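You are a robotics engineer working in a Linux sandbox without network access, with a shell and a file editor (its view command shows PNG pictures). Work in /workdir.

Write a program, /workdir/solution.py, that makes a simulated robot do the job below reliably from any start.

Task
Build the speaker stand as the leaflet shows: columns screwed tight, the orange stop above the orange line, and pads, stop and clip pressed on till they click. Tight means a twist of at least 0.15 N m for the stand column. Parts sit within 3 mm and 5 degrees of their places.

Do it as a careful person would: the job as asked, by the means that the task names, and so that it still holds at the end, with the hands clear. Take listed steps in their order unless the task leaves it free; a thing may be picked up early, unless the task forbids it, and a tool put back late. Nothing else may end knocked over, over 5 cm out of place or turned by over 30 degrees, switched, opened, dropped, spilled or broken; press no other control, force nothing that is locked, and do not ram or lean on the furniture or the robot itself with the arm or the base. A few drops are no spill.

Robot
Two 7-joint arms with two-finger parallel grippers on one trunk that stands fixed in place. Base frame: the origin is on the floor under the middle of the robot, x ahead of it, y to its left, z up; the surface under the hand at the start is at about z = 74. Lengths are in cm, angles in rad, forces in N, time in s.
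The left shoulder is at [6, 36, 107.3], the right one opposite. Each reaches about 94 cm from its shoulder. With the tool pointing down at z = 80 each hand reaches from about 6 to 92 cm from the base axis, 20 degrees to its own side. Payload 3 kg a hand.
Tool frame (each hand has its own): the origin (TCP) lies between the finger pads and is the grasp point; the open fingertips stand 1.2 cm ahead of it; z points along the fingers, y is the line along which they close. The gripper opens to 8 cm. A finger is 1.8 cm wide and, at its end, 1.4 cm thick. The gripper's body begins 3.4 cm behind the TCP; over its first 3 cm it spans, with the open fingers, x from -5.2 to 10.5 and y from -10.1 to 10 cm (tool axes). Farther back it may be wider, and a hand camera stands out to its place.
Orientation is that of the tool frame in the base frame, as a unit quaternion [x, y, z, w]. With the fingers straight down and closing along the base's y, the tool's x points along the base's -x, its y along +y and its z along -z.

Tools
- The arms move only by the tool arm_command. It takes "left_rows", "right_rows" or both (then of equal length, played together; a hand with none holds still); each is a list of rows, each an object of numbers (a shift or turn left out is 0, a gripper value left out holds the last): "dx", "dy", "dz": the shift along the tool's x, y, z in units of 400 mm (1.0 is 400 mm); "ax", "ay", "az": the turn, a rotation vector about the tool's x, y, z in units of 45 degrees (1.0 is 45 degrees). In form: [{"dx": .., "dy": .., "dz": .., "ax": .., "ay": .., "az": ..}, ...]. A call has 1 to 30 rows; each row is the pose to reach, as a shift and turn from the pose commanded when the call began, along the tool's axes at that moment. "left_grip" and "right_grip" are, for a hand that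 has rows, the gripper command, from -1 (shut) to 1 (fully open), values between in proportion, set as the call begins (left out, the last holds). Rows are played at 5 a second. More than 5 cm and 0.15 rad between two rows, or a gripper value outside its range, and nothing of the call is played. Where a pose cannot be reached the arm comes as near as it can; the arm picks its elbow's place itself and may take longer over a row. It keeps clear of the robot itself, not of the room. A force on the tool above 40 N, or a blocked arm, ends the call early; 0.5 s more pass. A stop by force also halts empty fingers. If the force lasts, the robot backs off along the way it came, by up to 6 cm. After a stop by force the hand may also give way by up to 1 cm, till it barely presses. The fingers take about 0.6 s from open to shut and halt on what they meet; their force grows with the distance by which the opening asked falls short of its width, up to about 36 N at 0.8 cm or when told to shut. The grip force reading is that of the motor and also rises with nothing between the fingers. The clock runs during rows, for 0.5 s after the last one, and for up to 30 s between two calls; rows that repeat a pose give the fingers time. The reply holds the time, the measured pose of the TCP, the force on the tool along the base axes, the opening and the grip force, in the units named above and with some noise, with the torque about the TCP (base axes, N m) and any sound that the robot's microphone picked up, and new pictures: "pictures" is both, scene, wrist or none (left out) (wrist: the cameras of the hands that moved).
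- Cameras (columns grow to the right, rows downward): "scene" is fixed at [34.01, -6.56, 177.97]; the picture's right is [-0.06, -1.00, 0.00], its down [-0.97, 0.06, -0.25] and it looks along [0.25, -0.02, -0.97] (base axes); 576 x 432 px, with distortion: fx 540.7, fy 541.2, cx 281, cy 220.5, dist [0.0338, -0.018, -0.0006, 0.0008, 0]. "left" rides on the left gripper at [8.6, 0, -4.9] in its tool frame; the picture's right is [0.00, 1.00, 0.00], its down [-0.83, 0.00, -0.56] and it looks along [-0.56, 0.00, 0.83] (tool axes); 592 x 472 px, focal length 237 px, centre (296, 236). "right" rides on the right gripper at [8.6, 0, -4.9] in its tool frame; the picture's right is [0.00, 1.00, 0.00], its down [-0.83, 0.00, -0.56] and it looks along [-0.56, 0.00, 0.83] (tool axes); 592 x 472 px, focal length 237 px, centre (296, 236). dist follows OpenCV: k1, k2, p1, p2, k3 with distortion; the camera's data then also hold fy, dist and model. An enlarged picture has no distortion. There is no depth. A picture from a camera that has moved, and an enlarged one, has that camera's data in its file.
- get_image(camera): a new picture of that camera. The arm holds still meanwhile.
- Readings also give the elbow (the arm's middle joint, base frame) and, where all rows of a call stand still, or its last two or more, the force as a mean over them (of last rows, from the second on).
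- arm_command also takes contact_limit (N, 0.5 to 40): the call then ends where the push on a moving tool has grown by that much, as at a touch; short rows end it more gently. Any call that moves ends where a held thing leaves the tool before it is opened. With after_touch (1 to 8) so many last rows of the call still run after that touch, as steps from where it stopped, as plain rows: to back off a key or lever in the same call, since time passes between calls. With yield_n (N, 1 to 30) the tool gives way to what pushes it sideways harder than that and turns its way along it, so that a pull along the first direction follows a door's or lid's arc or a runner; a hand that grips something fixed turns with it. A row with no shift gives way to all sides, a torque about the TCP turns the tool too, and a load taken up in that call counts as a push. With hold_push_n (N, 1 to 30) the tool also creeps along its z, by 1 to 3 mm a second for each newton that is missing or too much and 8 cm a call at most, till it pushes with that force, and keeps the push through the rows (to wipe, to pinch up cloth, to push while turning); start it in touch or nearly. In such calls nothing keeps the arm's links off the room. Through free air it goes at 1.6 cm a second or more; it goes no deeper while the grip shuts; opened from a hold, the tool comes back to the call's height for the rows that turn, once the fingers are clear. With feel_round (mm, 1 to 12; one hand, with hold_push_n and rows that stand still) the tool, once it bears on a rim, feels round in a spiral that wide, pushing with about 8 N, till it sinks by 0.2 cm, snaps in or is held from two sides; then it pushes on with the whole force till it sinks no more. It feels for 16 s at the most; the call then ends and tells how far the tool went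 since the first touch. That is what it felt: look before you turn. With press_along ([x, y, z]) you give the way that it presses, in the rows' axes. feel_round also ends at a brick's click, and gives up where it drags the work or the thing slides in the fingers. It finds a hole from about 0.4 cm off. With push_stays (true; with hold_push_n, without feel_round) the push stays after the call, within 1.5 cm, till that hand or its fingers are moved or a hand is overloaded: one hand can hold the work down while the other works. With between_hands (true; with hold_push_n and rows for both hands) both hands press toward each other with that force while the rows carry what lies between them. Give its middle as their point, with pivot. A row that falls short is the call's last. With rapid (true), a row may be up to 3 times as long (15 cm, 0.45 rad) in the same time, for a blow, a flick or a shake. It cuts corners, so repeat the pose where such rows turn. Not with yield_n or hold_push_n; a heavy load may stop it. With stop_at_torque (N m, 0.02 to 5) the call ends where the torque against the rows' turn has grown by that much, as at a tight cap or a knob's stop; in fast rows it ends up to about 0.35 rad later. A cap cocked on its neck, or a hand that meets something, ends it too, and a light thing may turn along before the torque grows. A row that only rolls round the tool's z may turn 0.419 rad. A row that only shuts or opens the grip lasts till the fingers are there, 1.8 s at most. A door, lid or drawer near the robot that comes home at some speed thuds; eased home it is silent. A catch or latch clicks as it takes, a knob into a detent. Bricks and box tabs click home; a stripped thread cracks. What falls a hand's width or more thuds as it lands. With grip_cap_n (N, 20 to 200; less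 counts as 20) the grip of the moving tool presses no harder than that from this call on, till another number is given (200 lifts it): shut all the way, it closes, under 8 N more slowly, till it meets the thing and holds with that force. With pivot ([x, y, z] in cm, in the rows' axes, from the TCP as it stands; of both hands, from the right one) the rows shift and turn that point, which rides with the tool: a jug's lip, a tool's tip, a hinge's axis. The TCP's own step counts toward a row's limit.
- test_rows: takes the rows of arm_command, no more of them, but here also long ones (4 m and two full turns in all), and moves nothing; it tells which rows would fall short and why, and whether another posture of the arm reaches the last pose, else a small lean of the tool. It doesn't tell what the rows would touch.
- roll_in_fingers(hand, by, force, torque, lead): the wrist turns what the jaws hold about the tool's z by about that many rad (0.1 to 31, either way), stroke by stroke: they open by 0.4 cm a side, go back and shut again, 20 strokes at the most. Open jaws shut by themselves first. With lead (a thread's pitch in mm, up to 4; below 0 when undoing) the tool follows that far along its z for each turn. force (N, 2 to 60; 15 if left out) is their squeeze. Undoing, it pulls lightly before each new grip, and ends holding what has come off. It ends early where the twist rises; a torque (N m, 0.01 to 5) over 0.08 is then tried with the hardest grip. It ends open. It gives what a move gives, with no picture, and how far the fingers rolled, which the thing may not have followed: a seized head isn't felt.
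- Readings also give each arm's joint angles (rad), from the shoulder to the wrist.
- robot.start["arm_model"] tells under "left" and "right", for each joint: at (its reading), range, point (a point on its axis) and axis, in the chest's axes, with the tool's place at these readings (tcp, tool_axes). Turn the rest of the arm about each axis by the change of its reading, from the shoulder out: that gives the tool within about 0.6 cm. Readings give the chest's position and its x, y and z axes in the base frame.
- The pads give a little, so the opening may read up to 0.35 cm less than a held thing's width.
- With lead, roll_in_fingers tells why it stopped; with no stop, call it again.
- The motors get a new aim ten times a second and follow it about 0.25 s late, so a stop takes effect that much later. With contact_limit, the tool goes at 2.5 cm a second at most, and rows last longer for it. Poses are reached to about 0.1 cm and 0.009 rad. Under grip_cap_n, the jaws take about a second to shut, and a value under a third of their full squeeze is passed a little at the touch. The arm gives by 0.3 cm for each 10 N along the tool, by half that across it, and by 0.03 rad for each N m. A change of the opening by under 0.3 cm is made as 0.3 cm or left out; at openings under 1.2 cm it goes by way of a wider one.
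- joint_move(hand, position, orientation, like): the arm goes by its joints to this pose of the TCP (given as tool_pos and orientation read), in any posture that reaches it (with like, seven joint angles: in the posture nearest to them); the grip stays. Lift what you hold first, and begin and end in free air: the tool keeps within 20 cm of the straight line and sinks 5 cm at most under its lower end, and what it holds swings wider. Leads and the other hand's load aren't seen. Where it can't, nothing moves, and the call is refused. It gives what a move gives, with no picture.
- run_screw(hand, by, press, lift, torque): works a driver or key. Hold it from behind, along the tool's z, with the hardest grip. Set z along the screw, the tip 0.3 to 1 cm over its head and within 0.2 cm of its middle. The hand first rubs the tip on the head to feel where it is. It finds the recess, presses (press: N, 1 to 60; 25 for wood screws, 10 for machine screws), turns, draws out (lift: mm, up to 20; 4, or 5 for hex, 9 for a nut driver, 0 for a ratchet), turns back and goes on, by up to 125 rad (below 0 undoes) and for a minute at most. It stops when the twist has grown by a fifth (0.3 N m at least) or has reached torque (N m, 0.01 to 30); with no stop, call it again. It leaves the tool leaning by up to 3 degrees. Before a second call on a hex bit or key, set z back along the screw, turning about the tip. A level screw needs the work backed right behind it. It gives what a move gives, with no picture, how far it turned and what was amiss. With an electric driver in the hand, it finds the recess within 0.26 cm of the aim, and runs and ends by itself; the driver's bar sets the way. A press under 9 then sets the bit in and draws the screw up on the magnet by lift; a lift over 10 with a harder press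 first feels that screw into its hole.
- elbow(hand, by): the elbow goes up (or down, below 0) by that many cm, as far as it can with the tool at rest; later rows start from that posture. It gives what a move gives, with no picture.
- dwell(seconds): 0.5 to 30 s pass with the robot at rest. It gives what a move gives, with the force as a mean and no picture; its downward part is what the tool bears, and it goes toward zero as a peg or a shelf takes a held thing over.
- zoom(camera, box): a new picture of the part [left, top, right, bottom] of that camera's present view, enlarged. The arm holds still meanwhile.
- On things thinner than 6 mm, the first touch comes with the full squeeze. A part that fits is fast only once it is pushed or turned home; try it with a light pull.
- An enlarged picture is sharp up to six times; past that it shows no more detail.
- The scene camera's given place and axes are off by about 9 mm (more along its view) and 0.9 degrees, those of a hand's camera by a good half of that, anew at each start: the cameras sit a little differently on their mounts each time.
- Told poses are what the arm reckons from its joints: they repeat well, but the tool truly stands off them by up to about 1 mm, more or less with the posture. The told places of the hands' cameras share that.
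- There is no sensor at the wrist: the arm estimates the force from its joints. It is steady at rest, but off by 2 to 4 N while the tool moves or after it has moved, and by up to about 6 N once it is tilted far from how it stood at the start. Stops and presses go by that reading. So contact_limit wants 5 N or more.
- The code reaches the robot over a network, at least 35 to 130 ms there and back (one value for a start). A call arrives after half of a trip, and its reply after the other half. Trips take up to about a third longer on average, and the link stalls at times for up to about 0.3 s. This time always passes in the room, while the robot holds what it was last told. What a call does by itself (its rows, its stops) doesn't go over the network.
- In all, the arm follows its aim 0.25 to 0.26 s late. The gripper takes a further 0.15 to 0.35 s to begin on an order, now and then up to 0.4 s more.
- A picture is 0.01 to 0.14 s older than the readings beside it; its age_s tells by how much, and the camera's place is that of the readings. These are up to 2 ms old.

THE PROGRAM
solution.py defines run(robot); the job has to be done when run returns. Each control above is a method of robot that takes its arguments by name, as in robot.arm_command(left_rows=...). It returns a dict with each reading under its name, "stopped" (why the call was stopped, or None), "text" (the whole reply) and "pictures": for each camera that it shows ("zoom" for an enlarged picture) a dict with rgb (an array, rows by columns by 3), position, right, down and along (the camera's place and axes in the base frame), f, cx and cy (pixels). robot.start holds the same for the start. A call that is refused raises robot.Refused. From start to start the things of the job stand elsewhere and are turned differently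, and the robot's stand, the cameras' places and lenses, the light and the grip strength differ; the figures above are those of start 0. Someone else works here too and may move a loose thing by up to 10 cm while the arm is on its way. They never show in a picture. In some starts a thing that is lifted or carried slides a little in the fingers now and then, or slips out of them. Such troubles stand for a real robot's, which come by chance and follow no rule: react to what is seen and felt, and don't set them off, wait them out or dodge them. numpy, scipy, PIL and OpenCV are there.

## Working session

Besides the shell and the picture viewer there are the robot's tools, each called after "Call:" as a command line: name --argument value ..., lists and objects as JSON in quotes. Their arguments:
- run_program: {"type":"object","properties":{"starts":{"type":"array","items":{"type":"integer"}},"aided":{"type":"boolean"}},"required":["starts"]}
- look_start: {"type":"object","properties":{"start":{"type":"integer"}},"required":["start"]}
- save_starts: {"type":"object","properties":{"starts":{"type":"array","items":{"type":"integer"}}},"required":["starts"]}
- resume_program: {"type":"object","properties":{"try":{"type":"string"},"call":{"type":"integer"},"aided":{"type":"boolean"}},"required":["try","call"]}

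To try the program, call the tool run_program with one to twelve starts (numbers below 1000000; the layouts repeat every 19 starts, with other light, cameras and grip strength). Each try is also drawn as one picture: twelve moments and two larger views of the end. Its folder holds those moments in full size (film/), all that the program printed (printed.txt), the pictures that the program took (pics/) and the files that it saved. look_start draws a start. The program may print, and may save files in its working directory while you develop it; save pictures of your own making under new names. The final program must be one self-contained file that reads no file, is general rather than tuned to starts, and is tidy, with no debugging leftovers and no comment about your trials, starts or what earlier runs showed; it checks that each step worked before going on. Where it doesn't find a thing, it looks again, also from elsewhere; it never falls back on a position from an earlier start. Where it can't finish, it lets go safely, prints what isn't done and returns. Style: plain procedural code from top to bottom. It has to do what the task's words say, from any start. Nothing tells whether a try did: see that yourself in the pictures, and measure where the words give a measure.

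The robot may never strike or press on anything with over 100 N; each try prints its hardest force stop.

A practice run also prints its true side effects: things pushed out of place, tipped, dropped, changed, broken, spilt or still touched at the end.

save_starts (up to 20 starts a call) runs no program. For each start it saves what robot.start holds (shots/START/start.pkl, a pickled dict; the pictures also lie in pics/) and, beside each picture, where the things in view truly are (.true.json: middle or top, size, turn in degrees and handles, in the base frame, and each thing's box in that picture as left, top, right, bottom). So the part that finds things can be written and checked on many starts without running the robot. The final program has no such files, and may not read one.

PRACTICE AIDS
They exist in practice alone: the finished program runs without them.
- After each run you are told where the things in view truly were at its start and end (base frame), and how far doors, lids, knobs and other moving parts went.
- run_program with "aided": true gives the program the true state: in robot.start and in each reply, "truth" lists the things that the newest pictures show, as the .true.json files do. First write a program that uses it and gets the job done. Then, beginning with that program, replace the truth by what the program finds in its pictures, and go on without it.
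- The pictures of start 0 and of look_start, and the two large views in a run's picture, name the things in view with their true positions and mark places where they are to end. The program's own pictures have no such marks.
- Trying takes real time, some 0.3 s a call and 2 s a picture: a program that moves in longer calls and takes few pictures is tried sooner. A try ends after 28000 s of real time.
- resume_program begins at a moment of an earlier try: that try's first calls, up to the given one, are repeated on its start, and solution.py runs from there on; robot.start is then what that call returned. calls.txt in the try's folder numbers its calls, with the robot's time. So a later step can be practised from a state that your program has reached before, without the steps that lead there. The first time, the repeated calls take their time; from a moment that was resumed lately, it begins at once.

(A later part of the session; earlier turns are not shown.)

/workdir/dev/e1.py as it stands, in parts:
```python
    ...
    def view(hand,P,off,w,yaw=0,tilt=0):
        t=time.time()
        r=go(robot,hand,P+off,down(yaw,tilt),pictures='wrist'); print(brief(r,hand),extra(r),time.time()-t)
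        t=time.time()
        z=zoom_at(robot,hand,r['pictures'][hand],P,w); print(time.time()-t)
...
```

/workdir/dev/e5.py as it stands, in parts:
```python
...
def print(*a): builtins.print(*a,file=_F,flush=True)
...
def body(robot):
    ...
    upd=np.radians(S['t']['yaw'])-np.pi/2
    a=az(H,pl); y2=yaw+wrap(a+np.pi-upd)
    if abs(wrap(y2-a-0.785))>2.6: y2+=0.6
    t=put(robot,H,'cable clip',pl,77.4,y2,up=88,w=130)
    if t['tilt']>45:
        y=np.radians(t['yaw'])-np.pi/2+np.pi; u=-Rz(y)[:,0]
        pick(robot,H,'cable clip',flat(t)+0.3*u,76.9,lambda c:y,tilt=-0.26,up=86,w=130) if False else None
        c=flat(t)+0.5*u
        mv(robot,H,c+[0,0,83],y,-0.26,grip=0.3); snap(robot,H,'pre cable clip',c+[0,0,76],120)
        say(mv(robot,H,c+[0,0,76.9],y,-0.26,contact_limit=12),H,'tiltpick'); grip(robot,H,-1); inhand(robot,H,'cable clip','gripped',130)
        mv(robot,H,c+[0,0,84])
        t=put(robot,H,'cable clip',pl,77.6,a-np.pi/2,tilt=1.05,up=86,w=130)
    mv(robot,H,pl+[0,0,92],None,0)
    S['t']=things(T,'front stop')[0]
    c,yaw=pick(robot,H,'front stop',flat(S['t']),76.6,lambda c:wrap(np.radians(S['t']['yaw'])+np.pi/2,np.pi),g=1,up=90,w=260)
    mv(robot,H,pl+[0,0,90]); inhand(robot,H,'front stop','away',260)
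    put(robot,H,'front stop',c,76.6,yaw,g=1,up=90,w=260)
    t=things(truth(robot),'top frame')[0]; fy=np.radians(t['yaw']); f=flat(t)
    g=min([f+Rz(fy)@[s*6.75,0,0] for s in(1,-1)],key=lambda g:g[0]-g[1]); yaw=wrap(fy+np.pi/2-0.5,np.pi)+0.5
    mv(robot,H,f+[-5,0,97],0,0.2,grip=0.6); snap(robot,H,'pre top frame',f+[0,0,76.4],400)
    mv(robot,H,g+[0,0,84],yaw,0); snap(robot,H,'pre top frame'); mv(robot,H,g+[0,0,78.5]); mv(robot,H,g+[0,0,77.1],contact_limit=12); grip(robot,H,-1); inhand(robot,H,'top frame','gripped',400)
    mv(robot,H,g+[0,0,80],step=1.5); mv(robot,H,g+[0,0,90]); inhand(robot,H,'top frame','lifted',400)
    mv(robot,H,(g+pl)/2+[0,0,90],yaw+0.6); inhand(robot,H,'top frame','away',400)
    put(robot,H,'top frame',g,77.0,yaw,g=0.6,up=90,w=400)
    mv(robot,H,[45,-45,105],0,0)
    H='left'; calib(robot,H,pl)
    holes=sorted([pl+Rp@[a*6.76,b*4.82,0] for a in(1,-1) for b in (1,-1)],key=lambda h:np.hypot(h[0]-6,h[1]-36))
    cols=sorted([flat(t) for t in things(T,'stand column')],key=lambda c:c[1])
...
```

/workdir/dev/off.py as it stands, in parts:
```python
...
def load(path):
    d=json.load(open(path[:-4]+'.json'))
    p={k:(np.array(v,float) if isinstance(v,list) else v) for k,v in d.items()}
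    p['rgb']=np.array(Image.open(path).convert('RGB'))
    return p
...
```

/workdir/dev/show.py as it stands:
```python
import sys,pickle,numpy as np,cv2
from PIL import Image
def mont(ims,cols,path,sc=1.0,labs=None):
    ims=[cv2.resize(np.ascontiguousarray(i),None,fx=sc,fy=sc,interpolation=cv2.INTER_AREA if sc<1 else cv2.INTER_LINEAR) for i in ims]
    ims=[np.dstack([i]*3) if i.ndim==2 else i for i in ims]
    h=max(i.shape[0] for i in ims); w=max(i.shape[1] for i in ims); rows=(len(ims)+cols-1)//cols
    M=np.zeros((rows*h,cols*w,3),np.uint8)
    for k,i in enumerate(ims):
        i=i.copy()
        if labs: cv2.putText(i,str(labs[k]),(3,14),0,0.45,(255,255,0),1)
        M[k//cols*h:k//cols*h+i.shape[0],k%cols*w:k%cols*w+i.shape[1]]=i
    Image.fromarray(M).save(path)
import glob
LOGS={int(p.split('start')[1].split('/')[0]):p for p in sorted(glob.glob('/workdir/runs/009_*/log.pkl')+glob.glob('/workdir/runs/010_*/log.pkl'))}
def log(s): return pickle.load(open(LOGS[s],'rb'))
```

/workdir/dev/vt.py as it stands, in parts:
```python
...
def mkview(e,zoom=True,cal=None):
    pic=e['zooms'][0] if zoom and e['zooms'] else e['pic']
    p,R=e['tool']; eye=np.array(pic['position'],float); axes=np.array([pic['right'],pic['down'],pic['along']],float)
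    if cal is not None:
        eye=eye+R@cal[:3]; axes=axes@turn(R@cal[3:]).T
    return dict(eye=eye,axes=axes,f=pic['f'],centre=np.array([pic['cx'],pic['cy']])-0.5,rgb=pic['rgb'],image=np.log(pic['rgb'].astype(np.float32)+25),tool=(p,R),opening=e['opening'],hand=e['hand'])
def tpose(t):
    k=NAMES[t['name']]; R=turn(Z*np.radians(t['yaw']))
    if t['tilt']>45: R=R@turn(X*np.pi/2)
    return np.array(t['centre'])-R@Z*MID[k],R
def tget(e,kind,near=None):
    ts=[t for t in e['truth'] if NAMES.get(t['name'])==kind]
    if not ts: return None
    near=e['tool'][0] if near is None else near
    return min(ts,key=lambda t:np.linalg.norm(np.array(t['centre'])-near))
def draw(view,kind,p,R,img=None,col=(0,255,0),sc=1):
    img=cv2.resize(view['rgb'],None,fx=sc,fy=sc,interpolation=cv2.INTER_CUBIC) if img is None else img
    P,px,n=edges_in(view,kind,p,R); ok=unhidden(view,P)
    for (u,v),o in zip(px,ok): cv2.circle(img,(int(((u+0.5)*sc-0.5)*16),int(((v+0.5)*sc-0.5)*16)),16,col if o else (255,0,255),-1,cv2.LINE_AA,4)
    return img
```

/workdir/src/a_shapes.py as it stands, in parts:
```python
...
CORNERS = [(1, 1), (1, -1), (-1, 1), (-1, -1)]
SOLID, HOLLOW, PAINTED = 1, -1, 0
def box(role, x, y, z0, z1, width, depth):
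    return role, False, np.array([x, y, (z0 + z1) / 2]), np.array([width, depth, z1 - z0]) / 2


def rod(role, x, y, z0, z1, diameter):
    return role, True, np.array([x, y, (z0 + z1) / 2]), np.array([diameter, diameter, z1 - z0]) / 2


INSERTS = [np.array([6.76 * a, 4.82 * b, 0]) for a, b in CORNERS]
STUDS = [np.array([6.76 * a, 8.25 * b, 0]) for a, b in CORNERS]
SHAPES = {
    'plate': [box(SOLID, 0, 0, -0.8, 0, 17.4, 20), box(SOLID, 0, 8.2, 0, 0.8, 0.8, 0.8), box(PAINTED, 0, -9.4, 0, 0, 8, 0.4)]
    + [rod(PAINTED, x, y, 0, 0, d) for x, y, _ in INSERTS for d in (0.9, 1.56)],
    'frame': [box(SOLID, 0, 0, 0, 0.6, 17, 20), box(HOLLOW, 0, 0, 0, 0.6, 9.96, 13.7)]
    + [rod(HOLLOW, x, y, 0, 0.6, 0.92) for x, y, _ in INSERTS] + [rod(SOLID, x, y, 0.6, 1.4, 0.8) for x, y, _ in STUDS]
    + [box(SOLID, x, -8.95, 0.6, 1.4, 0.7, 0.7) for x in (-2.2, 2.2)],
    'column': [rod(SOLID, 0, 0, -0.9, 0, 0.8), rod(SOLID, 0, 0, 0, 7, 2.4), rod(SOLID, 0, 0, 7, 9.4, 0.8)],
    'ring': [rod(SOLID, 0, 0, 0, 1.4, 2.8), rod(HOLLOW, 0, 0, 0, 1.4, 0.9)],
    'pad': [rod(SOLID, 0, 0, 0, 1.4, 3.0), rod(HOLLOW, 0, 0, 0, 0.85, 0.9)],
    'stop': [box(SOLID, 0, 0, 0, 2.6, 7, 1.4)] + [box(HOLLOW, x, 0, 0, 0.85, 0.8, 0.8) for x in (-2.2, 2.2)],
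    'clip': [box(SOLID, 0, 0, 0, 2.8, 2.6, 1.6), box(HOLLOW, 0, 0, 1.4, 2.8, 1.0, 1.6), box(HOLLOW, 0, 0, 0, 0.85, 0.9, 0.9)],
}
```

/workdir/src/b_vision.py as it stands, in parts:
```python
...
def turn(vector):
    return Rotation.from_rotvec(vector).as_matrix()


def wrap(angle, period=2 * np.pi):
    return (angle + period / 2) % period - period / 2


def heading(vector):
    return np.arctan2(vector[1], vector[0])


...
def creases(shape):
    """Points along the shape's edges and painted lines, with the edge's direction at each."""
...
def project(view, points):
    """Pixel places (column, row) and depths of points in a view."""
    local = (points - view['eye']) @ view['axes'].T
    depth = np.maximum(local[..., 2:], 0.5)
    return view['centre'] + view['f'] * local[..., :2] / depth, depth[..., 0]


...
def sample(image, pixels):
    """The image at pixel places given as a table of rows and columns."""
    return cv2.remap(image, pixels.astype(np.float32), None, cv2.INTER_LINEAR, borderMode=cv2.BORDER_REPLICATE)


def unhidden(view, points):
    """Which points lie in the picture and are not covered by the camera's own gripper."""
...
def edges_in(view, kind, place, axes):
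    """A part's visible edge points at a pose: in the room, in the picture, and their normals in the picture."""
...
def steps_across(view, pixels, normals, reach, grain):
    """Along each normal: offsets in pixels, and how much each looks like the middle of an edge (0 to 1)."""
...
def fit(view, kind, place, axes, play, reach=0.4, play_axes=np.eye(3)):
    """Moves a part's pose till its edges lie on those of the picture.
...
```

View /workdir/pics/a.png

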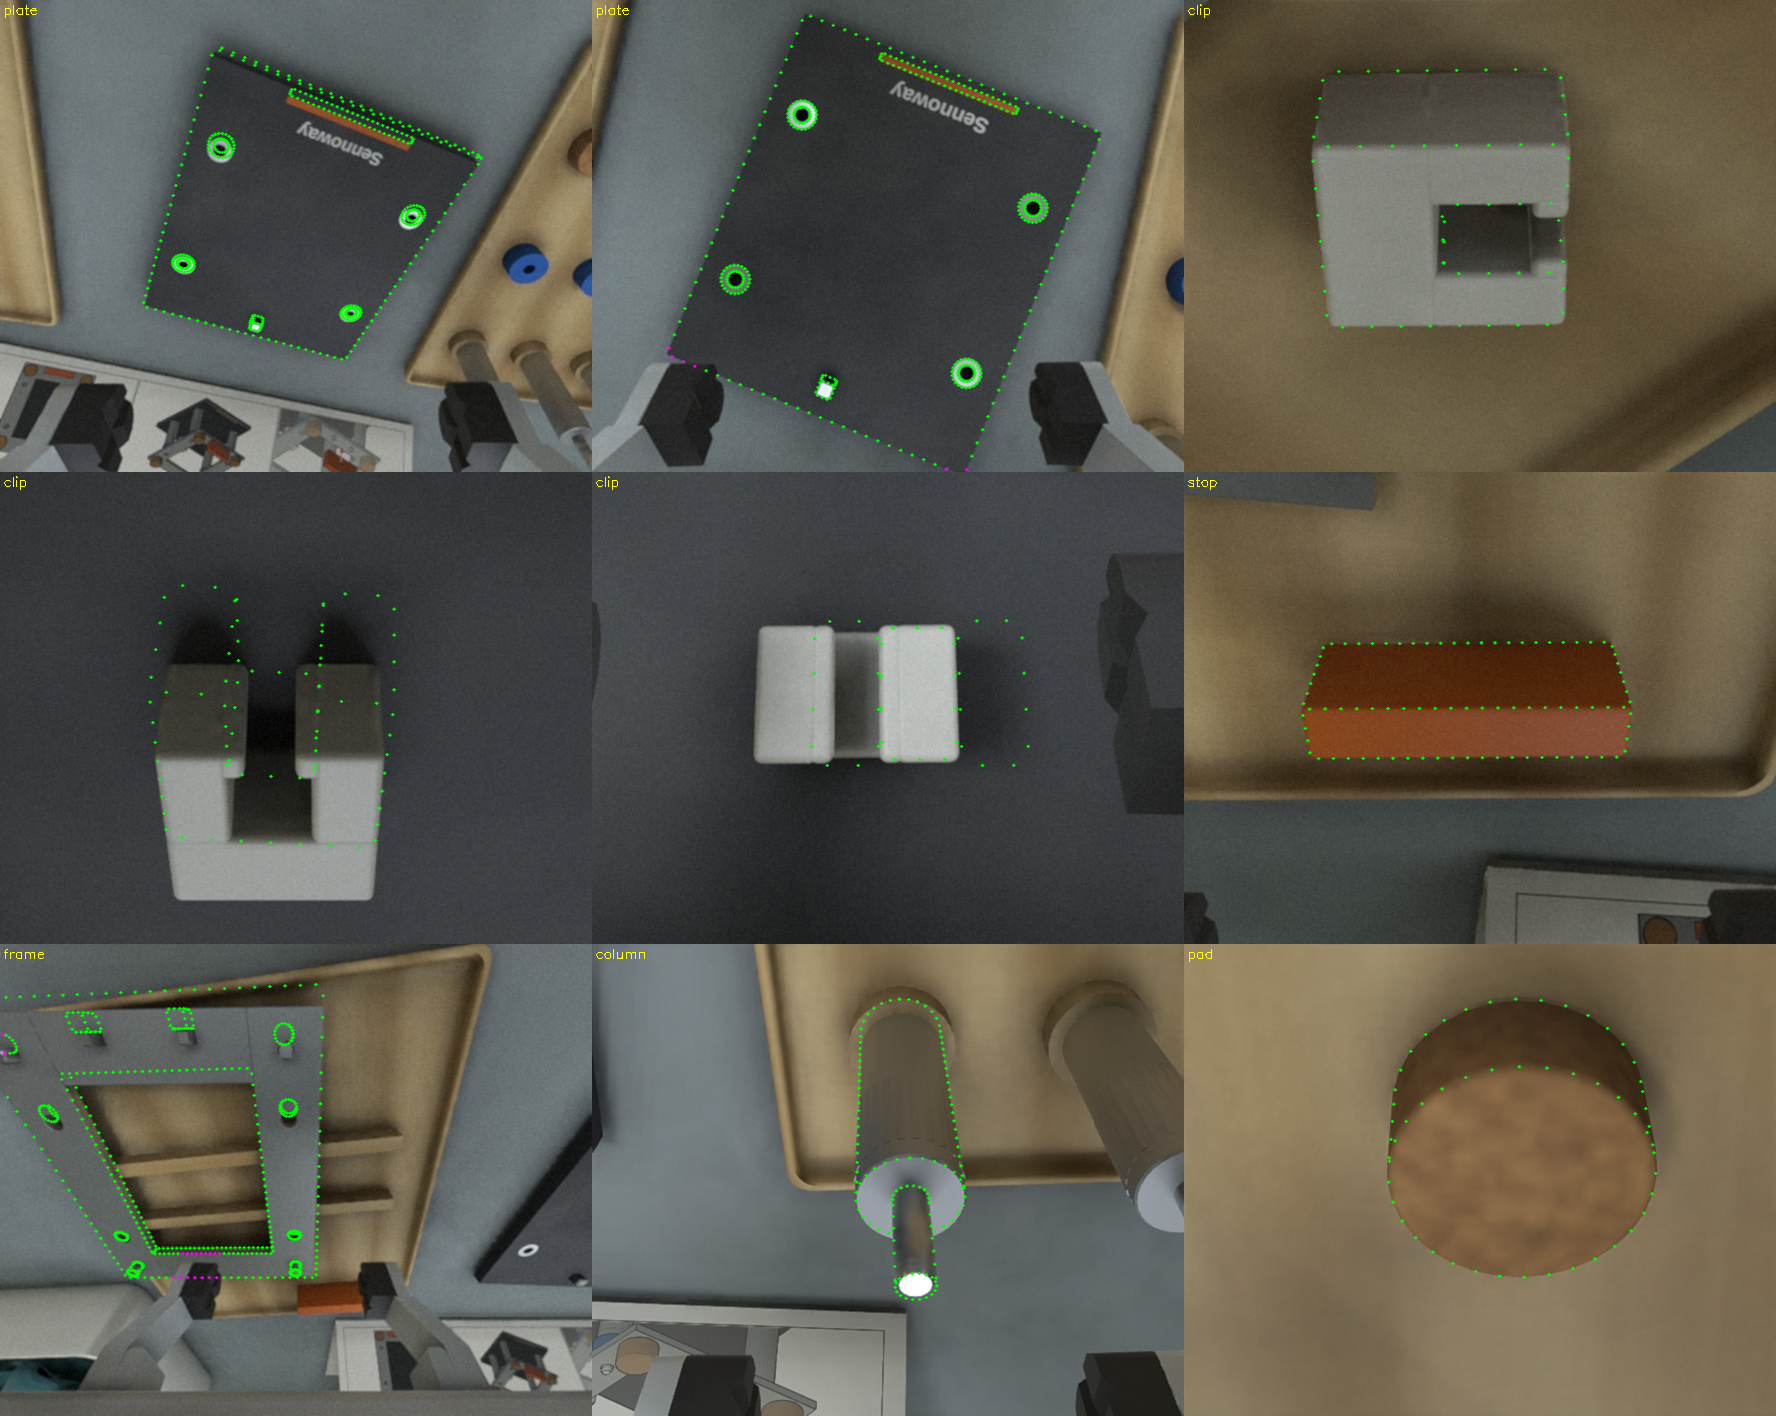

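```bash
cd /workdir; cat >> src/b_vision.py <<'EOF'


def search(view, kind, rests, middle, reach, step):
    """Tries a part in each rest pose (offset, axes) on a level grid round middle; gives the best poses, best first."""
    shrink = min(1.0, 1.6 / step * project(view, middle)[1] / view['f'])
    small = cv2.GaussianBlur(cv2.resize(view['image'], None, fx=shrink, fy=shrink, interpolation=cv2.INTER_AREA), (5, 5), 0.7)
    dy, dx = np.gradient(small, axis=(0, 1))
    field = np.dstack([(dx * dx - dy * dy).sum(2), 2 * (dx * dy).sum(2)]) / ((dx * dx + dy * dy).sum(2, keepdims=True) + 0.04 ** 2)
    field = np.pad(field, ((1, 1), (1, 1), (0, 0)))
    grid = np.mgrid[-reach:reach + step:step, -reach:reach + step:step, 0:1].reshape(3, -1).T
    grid = middle + grid[np.linalg.norm(grid, axis=1) <= reach]
    found = []
    for offset, axes in rests:
        points, _, normals = edges_in(view, kind, middle + offset, axes)
        keep = np.flatnonzero(unhidden(view, points))
        if len(keep) > max(20, len(points) / 3):
            keep = keep[::1 + len(keep) // 150]
            pixels = (project(view, grid[:, None] + (points[keep] - middle))[0] + 0.5) * shrink + 0.5
            x, y = normals[keep].T
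            scores = (sample(field, pixels) * np.stack([x * x - y * y, 2 * x * y], 1)).sum(2).mean(1)
            found.append((scores.max(), grid[scores.argmax()] + offset, axes))
    return sorted(found, key=lambda entry: -entry[0])
EOF
cat > dev/t2.py <<'EOF'
from vt import *
CAL={}
def calibrate(views,poses):
    C=np.array([[8.7*a,10*b,0] for a,b in CORNERS]+INSERTS)
    seen=[project(v,p+C@R.T) for v,(p,R) in zip(views,poses)]
    p0=np.mean([p for p,R in poses],0); y0=heading(poses[0][1][:,0])
    def res(q):
        P=q[6:9]+C@turn(Z*q[9]).T; out=[q[:3]/0.6,q[3:6]/0.012,[(q[8]-75.4)/0.1]]
        for v,(px,d) in zip(views,seen):
            R=v['tool'][1]; w=dict(v,eye=v['eye']+R@q[:3],axes=v['axes']@turn(R@q[3:6]).T)
            out.append(((project(w,P)[0]-px)*d[:,None]/v['f']).ravel()/0.06)
        return np.concatenate(out)
    s=least_squares(res,np.r_[np.zeros(6),p0,y0],loss='soft_l1')
    return s.x,np.sqrt(np.mean(s.fun[7:]**2))*0.06
for s in LOGS:
    L=log(s)
    for hand in ('right','left'):
        es=[e for e in L if e['tag']=='calib' and e['hand']==hand]; vs=[];ps=[];ss=[]
        for e in es:
            v=mkview(e); p,R=tpose(tget(e,'plate'))
            sc,p,R=search(v,'plate',[(0*Z,turn(Z*a)@R) for a in (-.03,0,.03)],p,2.5,0.3)[0]
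            p,R,sh=fit(v,'plate',p,R,[1,1,1,.02,.02,.05],0.6); vs.append(v); ps.append((p,R)); ss.append(sh)
        q,r=calibrate(vs,ps); CAL[s,hand]=q[:6]; t=tget(es[0],'plate')
        print(s,hand,q[:3].round(2),np.degrees(q[3:6]).round(2),'err',(q[6:9]-tpose(t)[0]).round(2),round(np.degrees(wrap(q[9]-np.radians(t['yaw']))),1),'rms',round(r,3),np.round(ss,2))
pickle.dump(CAL,open('/workdir/dev/cal.pkl','wb'))
EOF
cd dev; python3 t2.py
```

```text
13 right [0.51 0.32 0.07] [ 0.23 -0.44  0.26] err [ 0.18 -0.1  -0.06] 0.3 rms 0.024 [0.65 0.62 0.63 0.63 0.59]
13 left [-0.47  0.2   0.45] [ 0.06 -0.44 -0.41] err [ 0.16 -0.07 -0.13] 0.2 rms 0.023 [0.72 0.66 0.67 0.69 0.7 ]
8 right [ 0.75  0.18 -0.46] [ 0.32 -0.06  0.71] err [ 0.04 -0.09 -0.21] -1.0 rms 0.075 [0.63 0.68 0.63 0.7  0.47]
8 left [-0.1   0.12 -1.76] [0.55 0.61 1.58] err [-0.21 -0.39  0.61] -1.5 rms 0.183 [0.49 0.66 0.43 0.3  0.39]
18 right [ 0.84  0.22 -0.28] [-0.11  0.38 -0.1 ] err [-0.3   0.07 -0.3 ] 0.9 rms 0.094 [0.58 0.41 0.61 0.45 0.42]
18 left [ 0.41 -0.37 -1.03] [-0.16  0.93  0.14] err [-0.02  0.02  0.02] 0.5 rms 0.143 [0.64 0.66 0.45 0.64 0.59]
2 right [-0.03  0.38  0.65] [-0.14  0.3   0.26] err [-0.08  0.13 -0.05] 0.2 rms 0.014 [0.66 0.61 0.61 0.62 0.61]
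2 left [-0.14 -0.38 -0.16] [ 0.32 -0.03 -0.15] err [-0.03  0.08 -0.1 ] 0.2 rms 0.017 [0.77 0.69 0.63 0.73 0.72]
22 right [-0.23  0.25  0.18] [ 0.24 -0.17 -0.6 ] err [ 0.09 -0.12 -0.  ] 0.5 rms 0.012 [0.7  0.67 0.63 0.62 0.67]
22 left [-0.21 -0.13 -0.2 ] [-0.12 -0.45 -0.3 ] err [ 0.07 -0.06 -0.13] 0.2 rms 0.013 [0.69 0.65 0.64 0.67 0.65]
31 right [ 0.19  0.17 -0.  ] [-0.21  0.22  0.02] err [-0.11 -0.01  0.01] 0.2 rms 0.013 [0.6  0.57 0.63 0.58 0.54]
31 left [-0.27  0.37  0.32] [0.02 0.26 0.09] err [-0.12 -0.01 -0.06] -0.0 rms 0.018 [0.67 0.67 0.64 0.67 0.63]
35 right [-0.15  0.18 -0.5 ] [ 0.09 -0.53  0.01] err [ 0.08  0.09 -0.11] -0.5 rms 0.063 [0.68 0.46 0.67 0.7  0.69]
35 left [ 0.3  -0.52 -0.07] [-0.06  0.06  0.05] err [ 0.22  0.07 -0.17] -0.6 rms 0.023 [0.59 0.64 0.55 0.61 0.55]
42 right [-0.28 -0.08 -0.4 ] [ 0.52  0.03 -0.43] err [ 0.06  0.07 -0.04] 0.3 rms 0.021 [0.67 0.67 0.67 0.67 0.61]
42 left [-0.1   0.02  0.27] [ 0.36 -0.21 -0.39] err [ 0.13  0.14 -0.15] 0.2 rms 0.022 [0.64 0.64 0.61 0.64 0.58]
6 right [ 0.16 -0.43  0.43] [-0.24 -0.24  0.04] err [ 0.08 -0.14 -0.02] 0.5 rms 0.019 [0.67 0.67 0.66 0.67 0.64]
6 left [ 0.07 -0.45 -0.14] [ 0.16 -0.01  0.23] err [ 0.1   0.05 -0.18] 0.1 rms 0.017 [0.67 0.65 0.62 0.66 0.62]
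9 right [-0.5  0.4 -0.1] [ 0.29 -0.23 -0.44] err [ 0.05 -0.03 -0.11] -0.0 rms 0.017 [0.69 0.69 0.65 0.69 0.65]
9 left [-0.11 -0.67  0.13] [-0.45  0.04 -0.16] err [ 0.21  0.04 -0.09] -0.2 rms 0.025 [0.74 0.7  0.61 0.66 0.66]
```

```bash
cd /workdir; cat > dev/t3.py <<'EOF'
from vt import *
import vt
CAL=pickle.load(open('/workdir/dev/cal.pkl','rb'))
GOOD=(2,22,31,42,6,9)
MK={
'plate':(lambda d:[box(SOLID,0,0,-d['t'],0,d['w'],d['d']),box(SOLID,0,d['py'],0,d['ph'],d['pw'],d['pw']),box(PAINTED,0,-d['ly'],0,0,d['lw'],d['ld'])]+[rod(PAINTED,a*d['ix'],b*d['iy'],d['iz'],d['iz'],x) for a,b in CORNERS for x in (d['d1'],d['d2'])],
  dict(t=.8,w=17.4,d=20,py=8.2,ph=.8,pw=.8,ly=9.4,lw=8,ld=.4,ix=6.76,iy=4.82,iz=0,d1=.9,d2=1.56),('d',),('calib','pre cable clip')),
'frame':(lambda d:[box(SOLID,0,0,0,d['t'],d['w'],d['d']),box(HOLLOW,0,0,0,d['t'],d['w2'],d['d2'])]+[rod(HOLLOW,a*d['ix'],b*d['iy'],0,d['t'],d['hd']) for a,b in CORNERS]+[rod(SOLID,a*d['sx'],b*d['sy'],d['t'],d['t']+d['sh'],d['sd']) for a,b in CORNERS]+[box(SOLID,x*d['px'],-d['py'],d['t'],d['t']+d['sh'],d['pw'],d['pw']) for x in (-1,1)],
  dict(t=.6,w=17,d=20,w2=9.96,d2=13.7,ix=6.76,iy=4.82,hd=.92,sx=6.76,sy=8.25,sh=.8,sd=.7,px=2.2,py=8.95,pw=.6),('d',),('pre top frame','post top frame','held top frame')),
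'column':(lambda d:[rod(SOLID,0,0,0,d['h'],2.4),rod(SOLID,0,0,d['h'],d['h2'],d['pd'])],dict(h=7,h2=9.4,pd=.76),(),('pre stand column','post stand column')),
'ring':(lambda d:[rod(SOLID,0,0,0,d['h'],2.8),rod(HOLLOW,0,0,0,d['h'],d['hd'])],dict(h=1.4,hd=.9),(),('pre damper ring','post damper ring')),
'pad':(lambda d:[rod(SOLID,0,0,0,d['h'],3.0)],dict(h=1.4),(),('pre cork pad','post cork pad')),
'stop':(lambda d:[box(SOLID,0,0,0,d['h'],7,d['d'])],dict(h=2.6,d=1.4),(),('pre front stop','post front stop')),
'clip':(lambda d:[box(SOLID,0,0,0,d['h'],2.6,d['d']),box(HOLLOW,0,0,d['z1'],d['z2'],d['w1'],d['d']),box(HOLLOW,0,0,d['z2'],d['h'],d['w2'],d['d'])],dict(h=2.8,d=1.6,z1=1.2,z2=2.45,w1=1.1,w2=.7),(),('pre cable clip','post cable clip')),
}
for kind in sys.argv[1:]:
    mk,d,fixed,tags=MK[kind]
    def setd(d): SHAPES[kind]=mk(d); CREASES[kind]=creases(SHAPES[kind])
    setd(d); items=[]
    for s in GOOD:
        for e in log(s):
            if e['tag'] in tags and not (kind=='plate' and e['hand']=='left'):
                t=tget(e,kind)
                if t is None: continue
                v=mkview(e,kind!='plate' or e['tag']=='calib',CAL[s,e['hand']]); p,R=tpose(t)
                p,R,sh=fit(v,kind,p,R,[.3,.3,.3,.02,.02,.05],0.4)
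                if sh>0.45: items.append([v,p,R,sh])
    items=sorted(items,key=lambda i:-i[3])[:16]
    def resid():
        tot=0
        for it in items:
            v,p,R,_=it
            P,px,n=edges_in(v,kind,p,R); ok=unhidden(v,P); P,px,n=P[ok],px[ok],n[ok]
            sc=(v['f']/project(v,P)[1]); g=max(1,np.median(sc)*0.03)
            o,st=steps_across(v,px,n,4*g,g); tot+=(st*np.exp(-.5*(o/(g*.8))**2)).max(1).mean()
        return tot/len(items)
    for rep in range(3):
        for k in d:
            if k in fixed: continue
            xs=d[k]+np.arange(-4,5)*(0.04,0.02,0.01)[rep]; sc=[]
            for x in xs: setd({**d,k:x}); sc.append(resid())
            d[k]=round(float(xs[np.argmax(sc)]),3); setd(d)
        for it in items: it[1:]=fit(it[0],kind,it[1],it[2],[.3,.3,.3,.02,.02,.05],0.1)
        print(kind,len(items),d,round(resid(),3))
EOF
cd dev; (python3 t3.py plate clip pad > /tmp/o1 &  python3 t3.py frame column ring stop > /tmp/o2; wait); cat /tmp/o1 /tmp/o2
```

```text
plate 16 {'t': 0.96, 'w': 17.4, 'd': 20, 'py': 8.2, 'ph': 0.72, 'pw': 0.8, 'ly': 9.36, 'lw': 8.04, 'ld': 0.44, 'ix': 6.76, 'iy': 4.82, 'iz': -0.16, 'd1': 0.74, 'd2': 1.4} 0.846
plate 16 {'t': 1.04, 'w': 17.4, 'd': 20, 'py': 8.2, 'ph': 0.7, 'pw': 0.8, 'ly': 9.36, 'lw': 8.04, 'ld': 0.44, 'ix': 6.68, 'iy': 4.74, 'iz': -0.24, 'd1': 0.66, 'd2': 1.32} 0.849
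plate 16 {'t': 1.07, 'w': 17.4, 'd': 20, 'py': 8.2, 'ph': 0.7, 'pw': 0.8, 'ly': 9.35, 'lw': 8.05, 'ld': 0.43, 'ix': 6.64, 'iy': 4.7, 'iz': -0.28, 'd1': 0.62, 'd2': 1.28} 0.858
clip 16 {'h': 2.8, 'd': 1.6, 'z1': 1.32, 'z2': 2.41, 'w1': 0.98, 'w2': 0.62} 0.845
clip 16 {'h': 2.8, 'd': 1.6, 'z1': 1.32, 'z2': 2.41, 'w1': 1.0, 'w2': 0.6} 0.846
clip 16 {'h': 2.81, 'd': 1.59, 'z1': 1.31, 'z2': 2.41, 'w1': 0.99, 'w2': 0.61} 0.857
pad 12 {'h': 1.4} 0.795
pad 12 {'h': 1.4} 0.795
pad 12 {'h': 1.4} 0.795
frame 16 {'t': 0.6, 'w': 17.0, 'd': 20, 'w2': 10.0, 'd2': 13.66, 'ix': 6.76, 'iy': 4.82, 'hd': 0.92, 'sx': 6.72, 'sy': 8.29, 'sh': 0.72, 'sd': 0.62, 'px': 2.2, 'py': 8.95, 'pw': 0.6} 0.773
frame 16 {'t': 0.6, 'w': 17.0, 'd': 20, 'w2': 10.0, 'd2': 13.66, 'ix': 6.76, 'iy': 4.82, 'hd': 0.94, 'sx': 6.74, 'sy': 8.31, 'sh': 0.72, 'sd': 0.6, 'px': 2.2, 'py': 8.93, 'pw': 0.6} 0.784
frame 16 {'t': 0.59, 'w': 17.01, 'd': 20, 'w2': 10.0, 'd2': 13.66, 'ix': 6.76, 'iy': 4.82, 'hd': 0.94, 'sx': 6.75, 'sy': 8.32, 'sh': 0.73, 'sd': 0.6, 'px': 2.19, 'py': 8.92, 'pw': 0.6} 0.794
column 16 {'h': 7.0, 'h2': 9.4, 'pd': 0.76} 0.62
column 16 {'h': 7.0, 'h2': 9.38, 'pd': 0.78} 0.625
column 16 {'h': 6.99, 'h2': 9.37, 'pd': 0.79} 0.62
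ring 12 {'h': 1.4, 'hd': 0.86} 0.945
ring 12 {'h': 1.4, 'hd': 0.88} 0.946
ring 12 {'h': 1.4, 'hd': 0.87} 0.949
stop 16 {'h': 2.6, 'd': 1.4} 0.834
stop 16 {'h': 2.6, 'd': 1.38} 0.877
stop 16 {'h': 2.6, 'd': 1.37} 0.883
```

```bash
cd /workdir/dev; sed -i "s/d1=.9,d2=1.56),('d',)/d1=.9,d2=1.56),('d','iz')/; s/dict(t=.8,w=17.4/dict(t=1.1,w=17.4/" t3.py; python3 t3.py plate; cat > t4.py <<'EOF'
from vt import *
CAL=pickle.load(open('/workdir/dev/cal.pkl','rb'))
L=log(42); ims=[]
for i,k in ((7,'plate'),(13,'plate'),(26,'frame'),(41,'column')):
    e=L[i]; v=mkview(e,k!='plate' or i==7,CAL[42,e['hand']]); p,R=tpose(tget(e,k))
    p,R,s=fit(v,k,p,R,[.3,.3,.3,.02,.02,.05],0.3); print(s)
    v['rgb']=(255*(v['rgb']/255)**0.6).astype(np.uint8)
    ims.append(draw(v,k,p,R,sc=1.6))
mont(ims,2,'/workdir/pics/a.png',1)
EOF
python3 t4.py
```

```text
plate 16 {'t': 1.1, 'w': 17.4, 'd': 20, 'py': 8.2, 'ph': 0.72, 'pw': 0.8, 'ly': 9.36, 'lw': 8.04, 'ld': 0.44, 'ix': 6.76, 'iy': 4.82, 'iz': 0, 'd1': 0.74, 'd2': 1.52} 0.856
plate 16 {'t': 1.08, 'w': 17.4, 'd': 20, 'py': 8.2, 'ph': 0.72, 'pw': 0.8, 'ly': 9.34, 'lw': 8.06, 'ld': 0.44, 'ix': 6.76, 'iy': 4.82, 'iz': 0, 'd1': 0.76, 'd2': 1.52} 0.872
plate 16 {'t': 1.06, 'w': 17.4, 'd': 20, 'py': 8.21, 'ph': 0.7, 'pw': 0.81, 'ly': 9.33, 'lw': 8.05, 'ld': 0.43, 'ix': 6.76, 'iy': 4.82, 'iz': 0, 'd1': 0.76, 'd2': 1.52} 0.878
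0.6067454604503746
0.674881858425939
0.7136969235966559
0.6574419456002764
```

View /workdir/pics/a.png

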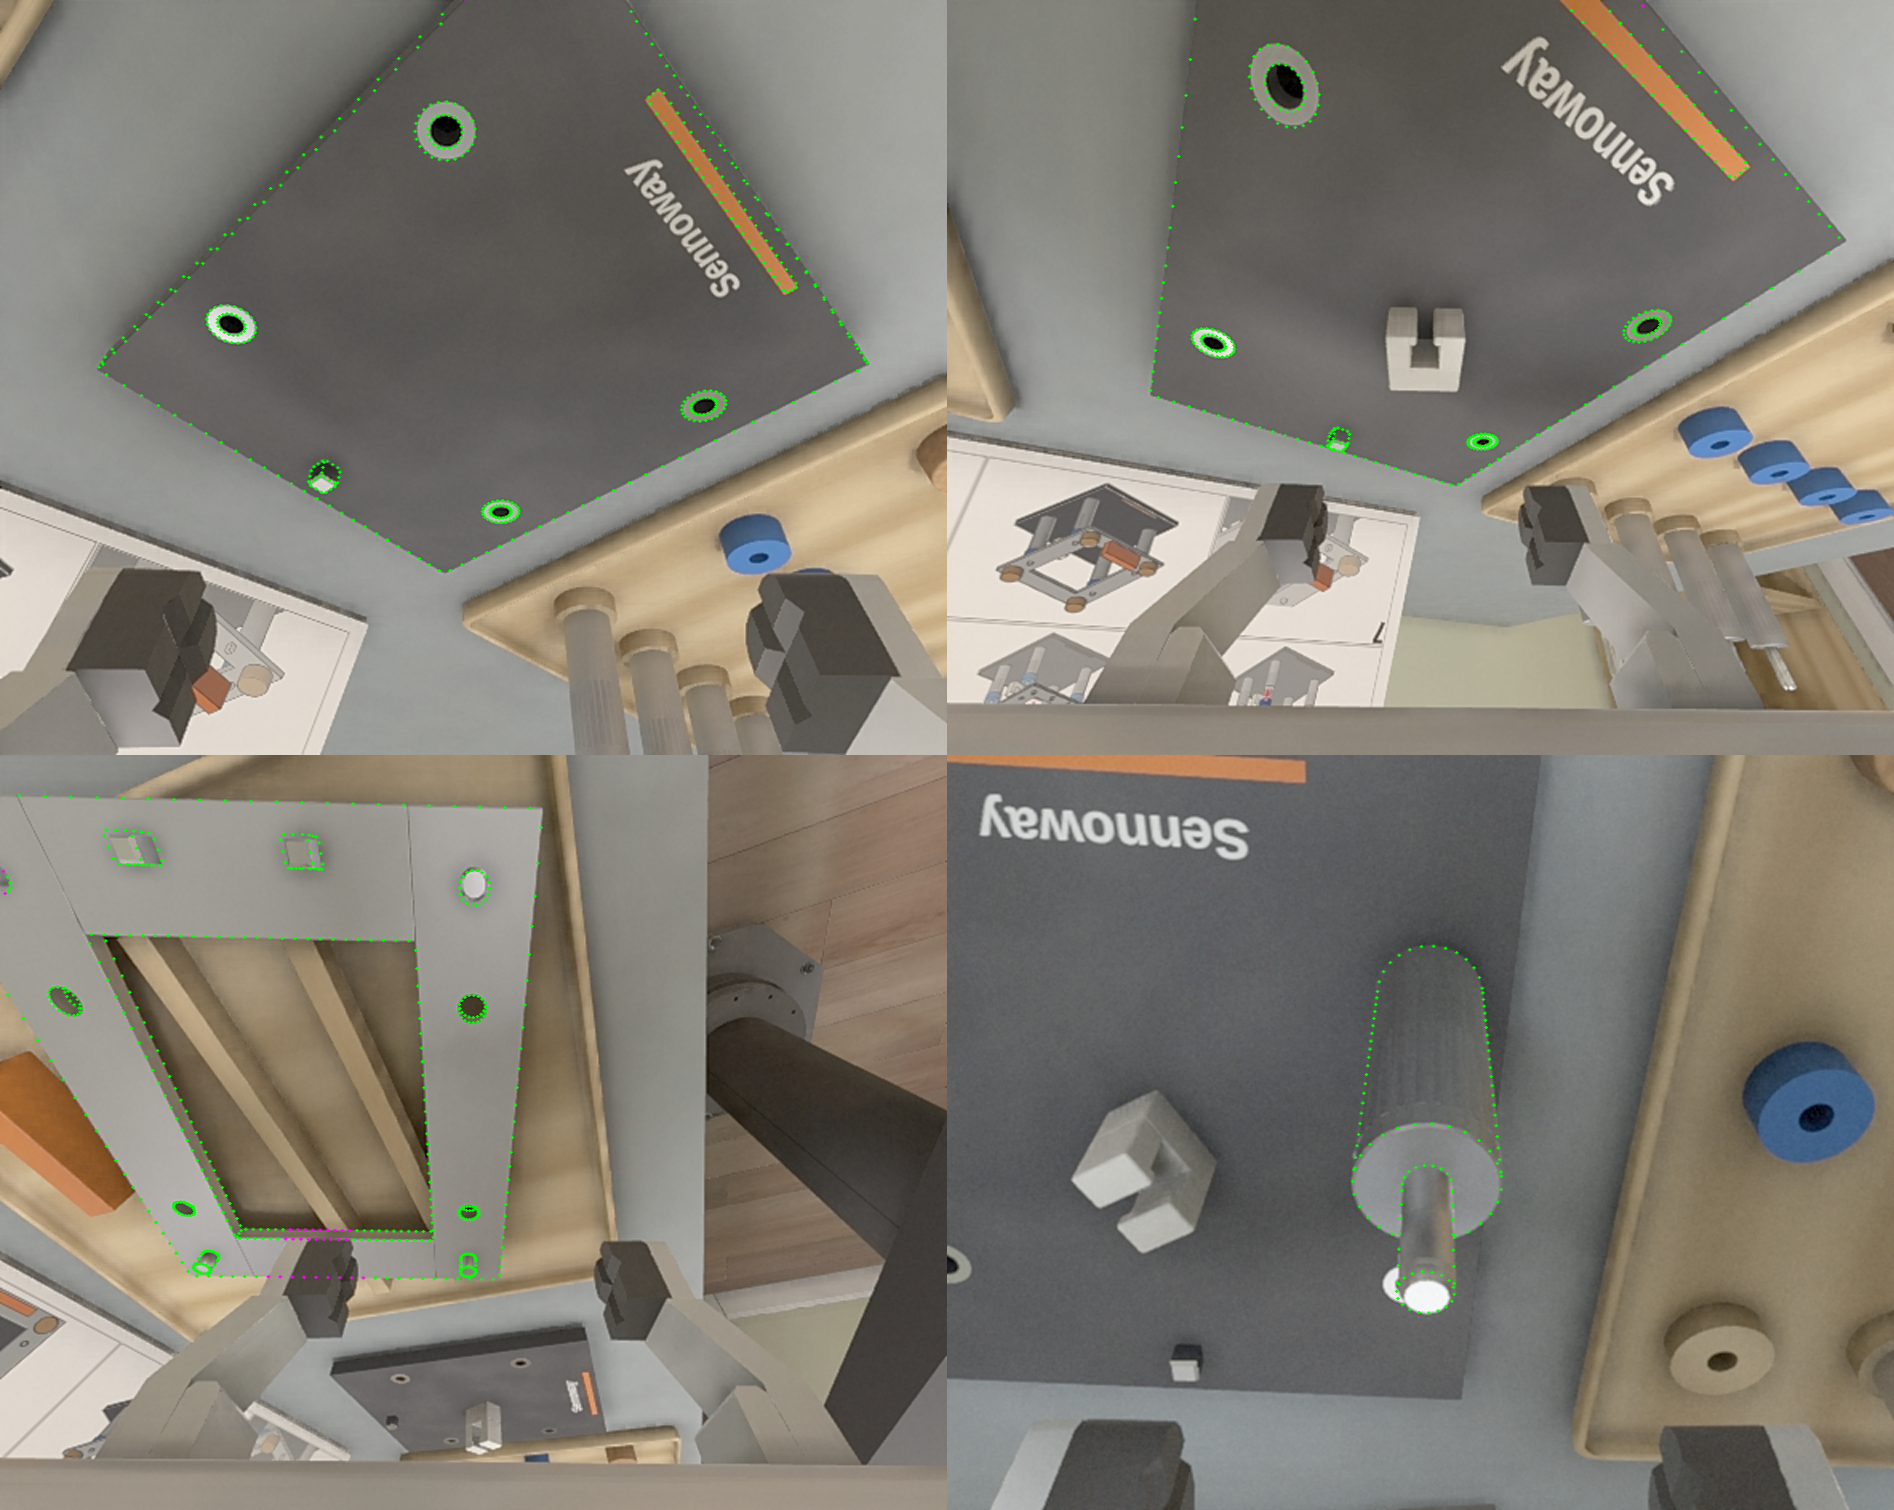

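```bash
cd /workdir; python3 - <<'EOF'
s=open('src/a_shapes.py').read()
s=s[:s.index('INSERTS =')]+'''INSERTS = [np.array([6.76 * a, 4.82 * b, 0]) for a, b in CORNERS]
STUDS = [np.array([6.76 * a, 8.31 * b, 0.6]) for a, b in CORNERS]
SHAPES = {
    'plate': [box(SOLID, 0, 0, -1.4, 0, 17.4, 20), box(SOLID, 0, 8.2, 0, 0.72, 0.8, 0.8),
              box(PAINTED, 0, -9.34, 0, 0, 8.04, 0.44)]
    + [rod(PAINTED, x, y, 0, 0, d) for x, y, _ in INSERTS for d in (0.76, 1.52)],
    'frame': [box(SOLID, 0, 0, 0, 0.6, 17, 20), box(HOLLOW, 0, 0, 0, 0.6, 10, 13.66)]
    + [rod(HOLLOW, x, y, 0, 0.6, 0.94) for x, y, _ in INSERTS]
    + [rod(SOLID, x, y, 0.6, 1.33, 0.6) for x, y, _ in STUDS]
    + [box(SOLID, x, -8.92, 0.6, 1.33, 0.6, 0.6) for x in (-2.2, 2.2)],
    'column': [rod(SOLID, 0, 0, 0, 7, 2.4), rod(SOLID, 0, 0, 7, 9.38, 0.78)],
    'ring': [rod(SOLID, 0, 0, 0, 1.4, 2.8), rod(HOLLOW, 0, 0, 0, 1.4, 0.88)],
    'pad': [rod(SOLID, 0, 0, 0, 1.4, 3.0), rod(HOLLOW, 0, 0, 0, 0.85, 0.8)],
    'stop': [box(SOLID, 0, 0, 0, 2.6, 7, 1.4)] + [box(HOLLOW, x, 0, 0, 0.85, 0.75, 0.75) for x in (-2.2, 2.2)],
    'clip': [box(SOLID, 0, 0, 0, 2.8, 2.6, 1.6), box(HOLLOW, 0, 0, 1.31, 2.41, 1.0, 1.6),
             box(HOLLOW, 0, 0, 2.41, 2.8, 0.6, 1.6), box(HOLLOW, 0, 0, 0, 0.85, 0.9, 0.9)],
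}
'''
open('src/a_shapes.py','w').write(s)
EOF
cat > dev/t2.py <<'EOF'
from vt import *
CAL={}
def recal(v,q):
    R=v['tool'][1]; return dict(v,eye=v['eye']+R@q[:3],axes=v['axes']@turn(R@q[3:6]).T)
def calibrate(views,p,R):
    C=np.array([[8.7*a,10*b,0] for a,b in CORNERS]+INSERTS)
    q=np.r_[np.zeros(6),p,heading(R[:,0])]
    for reach in (2.5,0.6,0.3):
        seen=[];ss=[]
        for v in views:
            w=recal(v,q); R=turn(Z*q[9])
            tries=search(w,'plate',[(Z*z,turn(Z*a)@R) for a in (-.03,0,.03) for z in np.array([-.4,0,.4])*reach],q[6:9],reach,0.25)[:3]
            p,R,sh=max([fit(w,'plate',p,R,[1,1,1,.02,.02,.05],0.4) for _,p,R in tries],key=lambda f:f[2]); ss.append(sh)
            seen.append(project(w,p+C@R.T))
        def res(q):
            P=q[6:9]+C@turn(Z*q[9]).T; out=[q[:3]/0.6,q[3:6]/0.01,[(q[8]-75.4)/0.02]]
            for v,(px,d) in zip(views,seen):
                out.append(((project(recal(v,q),P)[0]-px)*d[:,None]/v['f']).ravel()/0.06)
            return np.concatenate(out)
        s=least_squares(res,q,loss='soft_l1'); q=s.x
    return s.x,np.sqrt(np.mean(s.fun[7:]**2))*0.06,ss
for s in LOGS:
    L=log(s)
    for hand in ('right','left'):
        es=[e for e in L if e['tag']=='calib' and e['hand']==hand]; t=tget(es[0],'plate'); t0=time.time()
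        q,r,ss=calibrate([mkview(e) for e in es],*tpose(t)); CAL[s,hand]=q[:6]
        print(s,hand,q[:3].round(2),np.degrees(q[3:6]).round(2),'err',(q[6:9]-tpose(t)[0]).round(2),round(np.degrees(wrap(q[9]-np.radians(t['yaw']))),1),'rms',round(r,3),np.round(ss,2),round(time.time()-t0,1))
pickle.dump(CAL,open('/workdir/dev/cal.pkl','wb'))
EOF
cd dev; python3 t2.py
```

```text
13 right [0.52 0.31 0.04] [ 0.22 -0.43  0.23] err [ 0.19 -0.1  -0.01] 0.3 rms 0.022 [0.68 0.77 0.83 0.8  0.67] 1.1
13 left [-0.51  0.21  0.32] [ 0.1  -0.31 -0.41] err [ 0.17 -0.08 -0.02] 0.3 rms 0.026 [0.88 0.92 0.87 0.88 0.84] 1.0
8 right [ 0.81  0.3  -0.6 ] [ 0.44 -0.18  0.88] err [ 0.05 -0.06 -0.01] -1.1 rms 0.041 [0.8  0.89 0.89 0.89 0.82] 1.1
8 left [ 0.62 -0.37 -1.43] [-0.2   0.19 -0.16] err [ 0.05  0.04 -0.01] -0.2 rms 0.047 [0.87 0.88 0.79 0.89 0.86] 1.1
18 right [ 0.96  0.29 -0.62] [-0.07  0.16  0.2 ] err [-0.1   0.04  0.  ] 0.5 rms 0.014 [0.66 0.72 0.78 0.75 0.66] 1.0
18 left [ 0.46 -0.48 -0.92] [-0.43  0.8   0.17] err [-0.02  0.01 -0.02] 0.4 rms 0.09 [0.8  0.83 0.75 0.84 0.8 ] 1.0
2 right [-0.04  0.37  0.62] [-0.13  0.32  0.23] err [-0.06  0.13 -0.01] 0.2 rms 0.013 [0.7  0.79 0.85 0.82 0.72] 1.1
2 left [-0.2  -0.36 -0.28] [ 0.37  0.12 -0.14] err [-0.01  0.07 -0.02] 0.3 rms 0.018 [0.9  0.92 0.83 0.9  0.87] 1.1
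22 right [-0.24  0.25  0.19] [ 0.21 -0.14 -0.58] err [ 0.11 -0.12  0.  ] 0.5 rms 0.009 [0.83 0.85 0.88 0.88 0.83] 1.1
22 left [-0.21 -0.14 -0.29] [-0.13 -0.43 -0.3 ] err [ 0.08 -0.07 -0.03] 0.2 rms 0.018 [0.73 0.81 0.86 0.84 0.77] 0.9
31 right [0.17 0.18 0.01] [-0.24  0.28  0.04] err [-0.14 -0.    0.  ] 0.1 rms 0.009 [0.73 0.78 0.87 0.77 0.67] 1.1
31 left [-0.29  0.36  0.31] [0.05 0.26 0.02] err [-0.13 -0.02 -0.01] 0.0 rms 0.013 [0.86 0.87 0.92 0.87 0.84] 1.1
35 right [-0.1  -0.04 -0.56] [-0.02 -0.68 -0.17] err [ 0.18  0.01 -0.01] -0.4 rms 0.011 [0.9  0.89 0.91 0.92 0.88] 1.1
35 left [ 0.3  -0.53 -0.18] [-0.02  0.05  0.04] err [ 0.19  0.05 -0.03] -0.5 rms 0.022 [0.76 0.83 0.77 0.77 0.7 ] 1.1
42 right [-0.29 -0.06 -0.41] [ 0.46  0.03 -0.32] err [ 0.03  0.08 -0.01] 0.2 rms 0.02 [0.85 0.88 0.93 0.89 0.86] 1.1
42 left [-0.11  0.03  0.21] [ 0.4  -0.24 -0.38] err [ 0.11  0.13 -0.04] 0.2 rms 0.022 [0.84 0.87 0.9  0.86 0.81] 1.1
6 right [ 0.15 -0.42  0.44] [-0.28 -0.22  0.09] err [ 0.06 -0.14 -0.  ] 0.4 rms 0.016 [0.88 0.89 0.92 0.9  0.86] 1.2
6 left [ 0.06 -0.46 -0.21] [ 0.18 -0.01  0.18] err [ 0.08  0.03 -0.06] 0.1 rms 0.021 [0.84 0.86 0.9  0.87 0.81] 1.2
9 right [-0.52  0.4  -0.14] [ 0.27 -0.24 -0.43] err [ 0.03 -0.03 -0.02] -0.0 rms 0.017 [0.9  0.89 0.88 0.86 0.87] 1.1
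9 left [-0.21 -0.43 -0.01] [-0.13  0.31  0.26] err [ 0.17  0.03 -0.01] -0.6 rms 0.115 [0.93 0.86 0.76 0.85 0.86] 0.9
```

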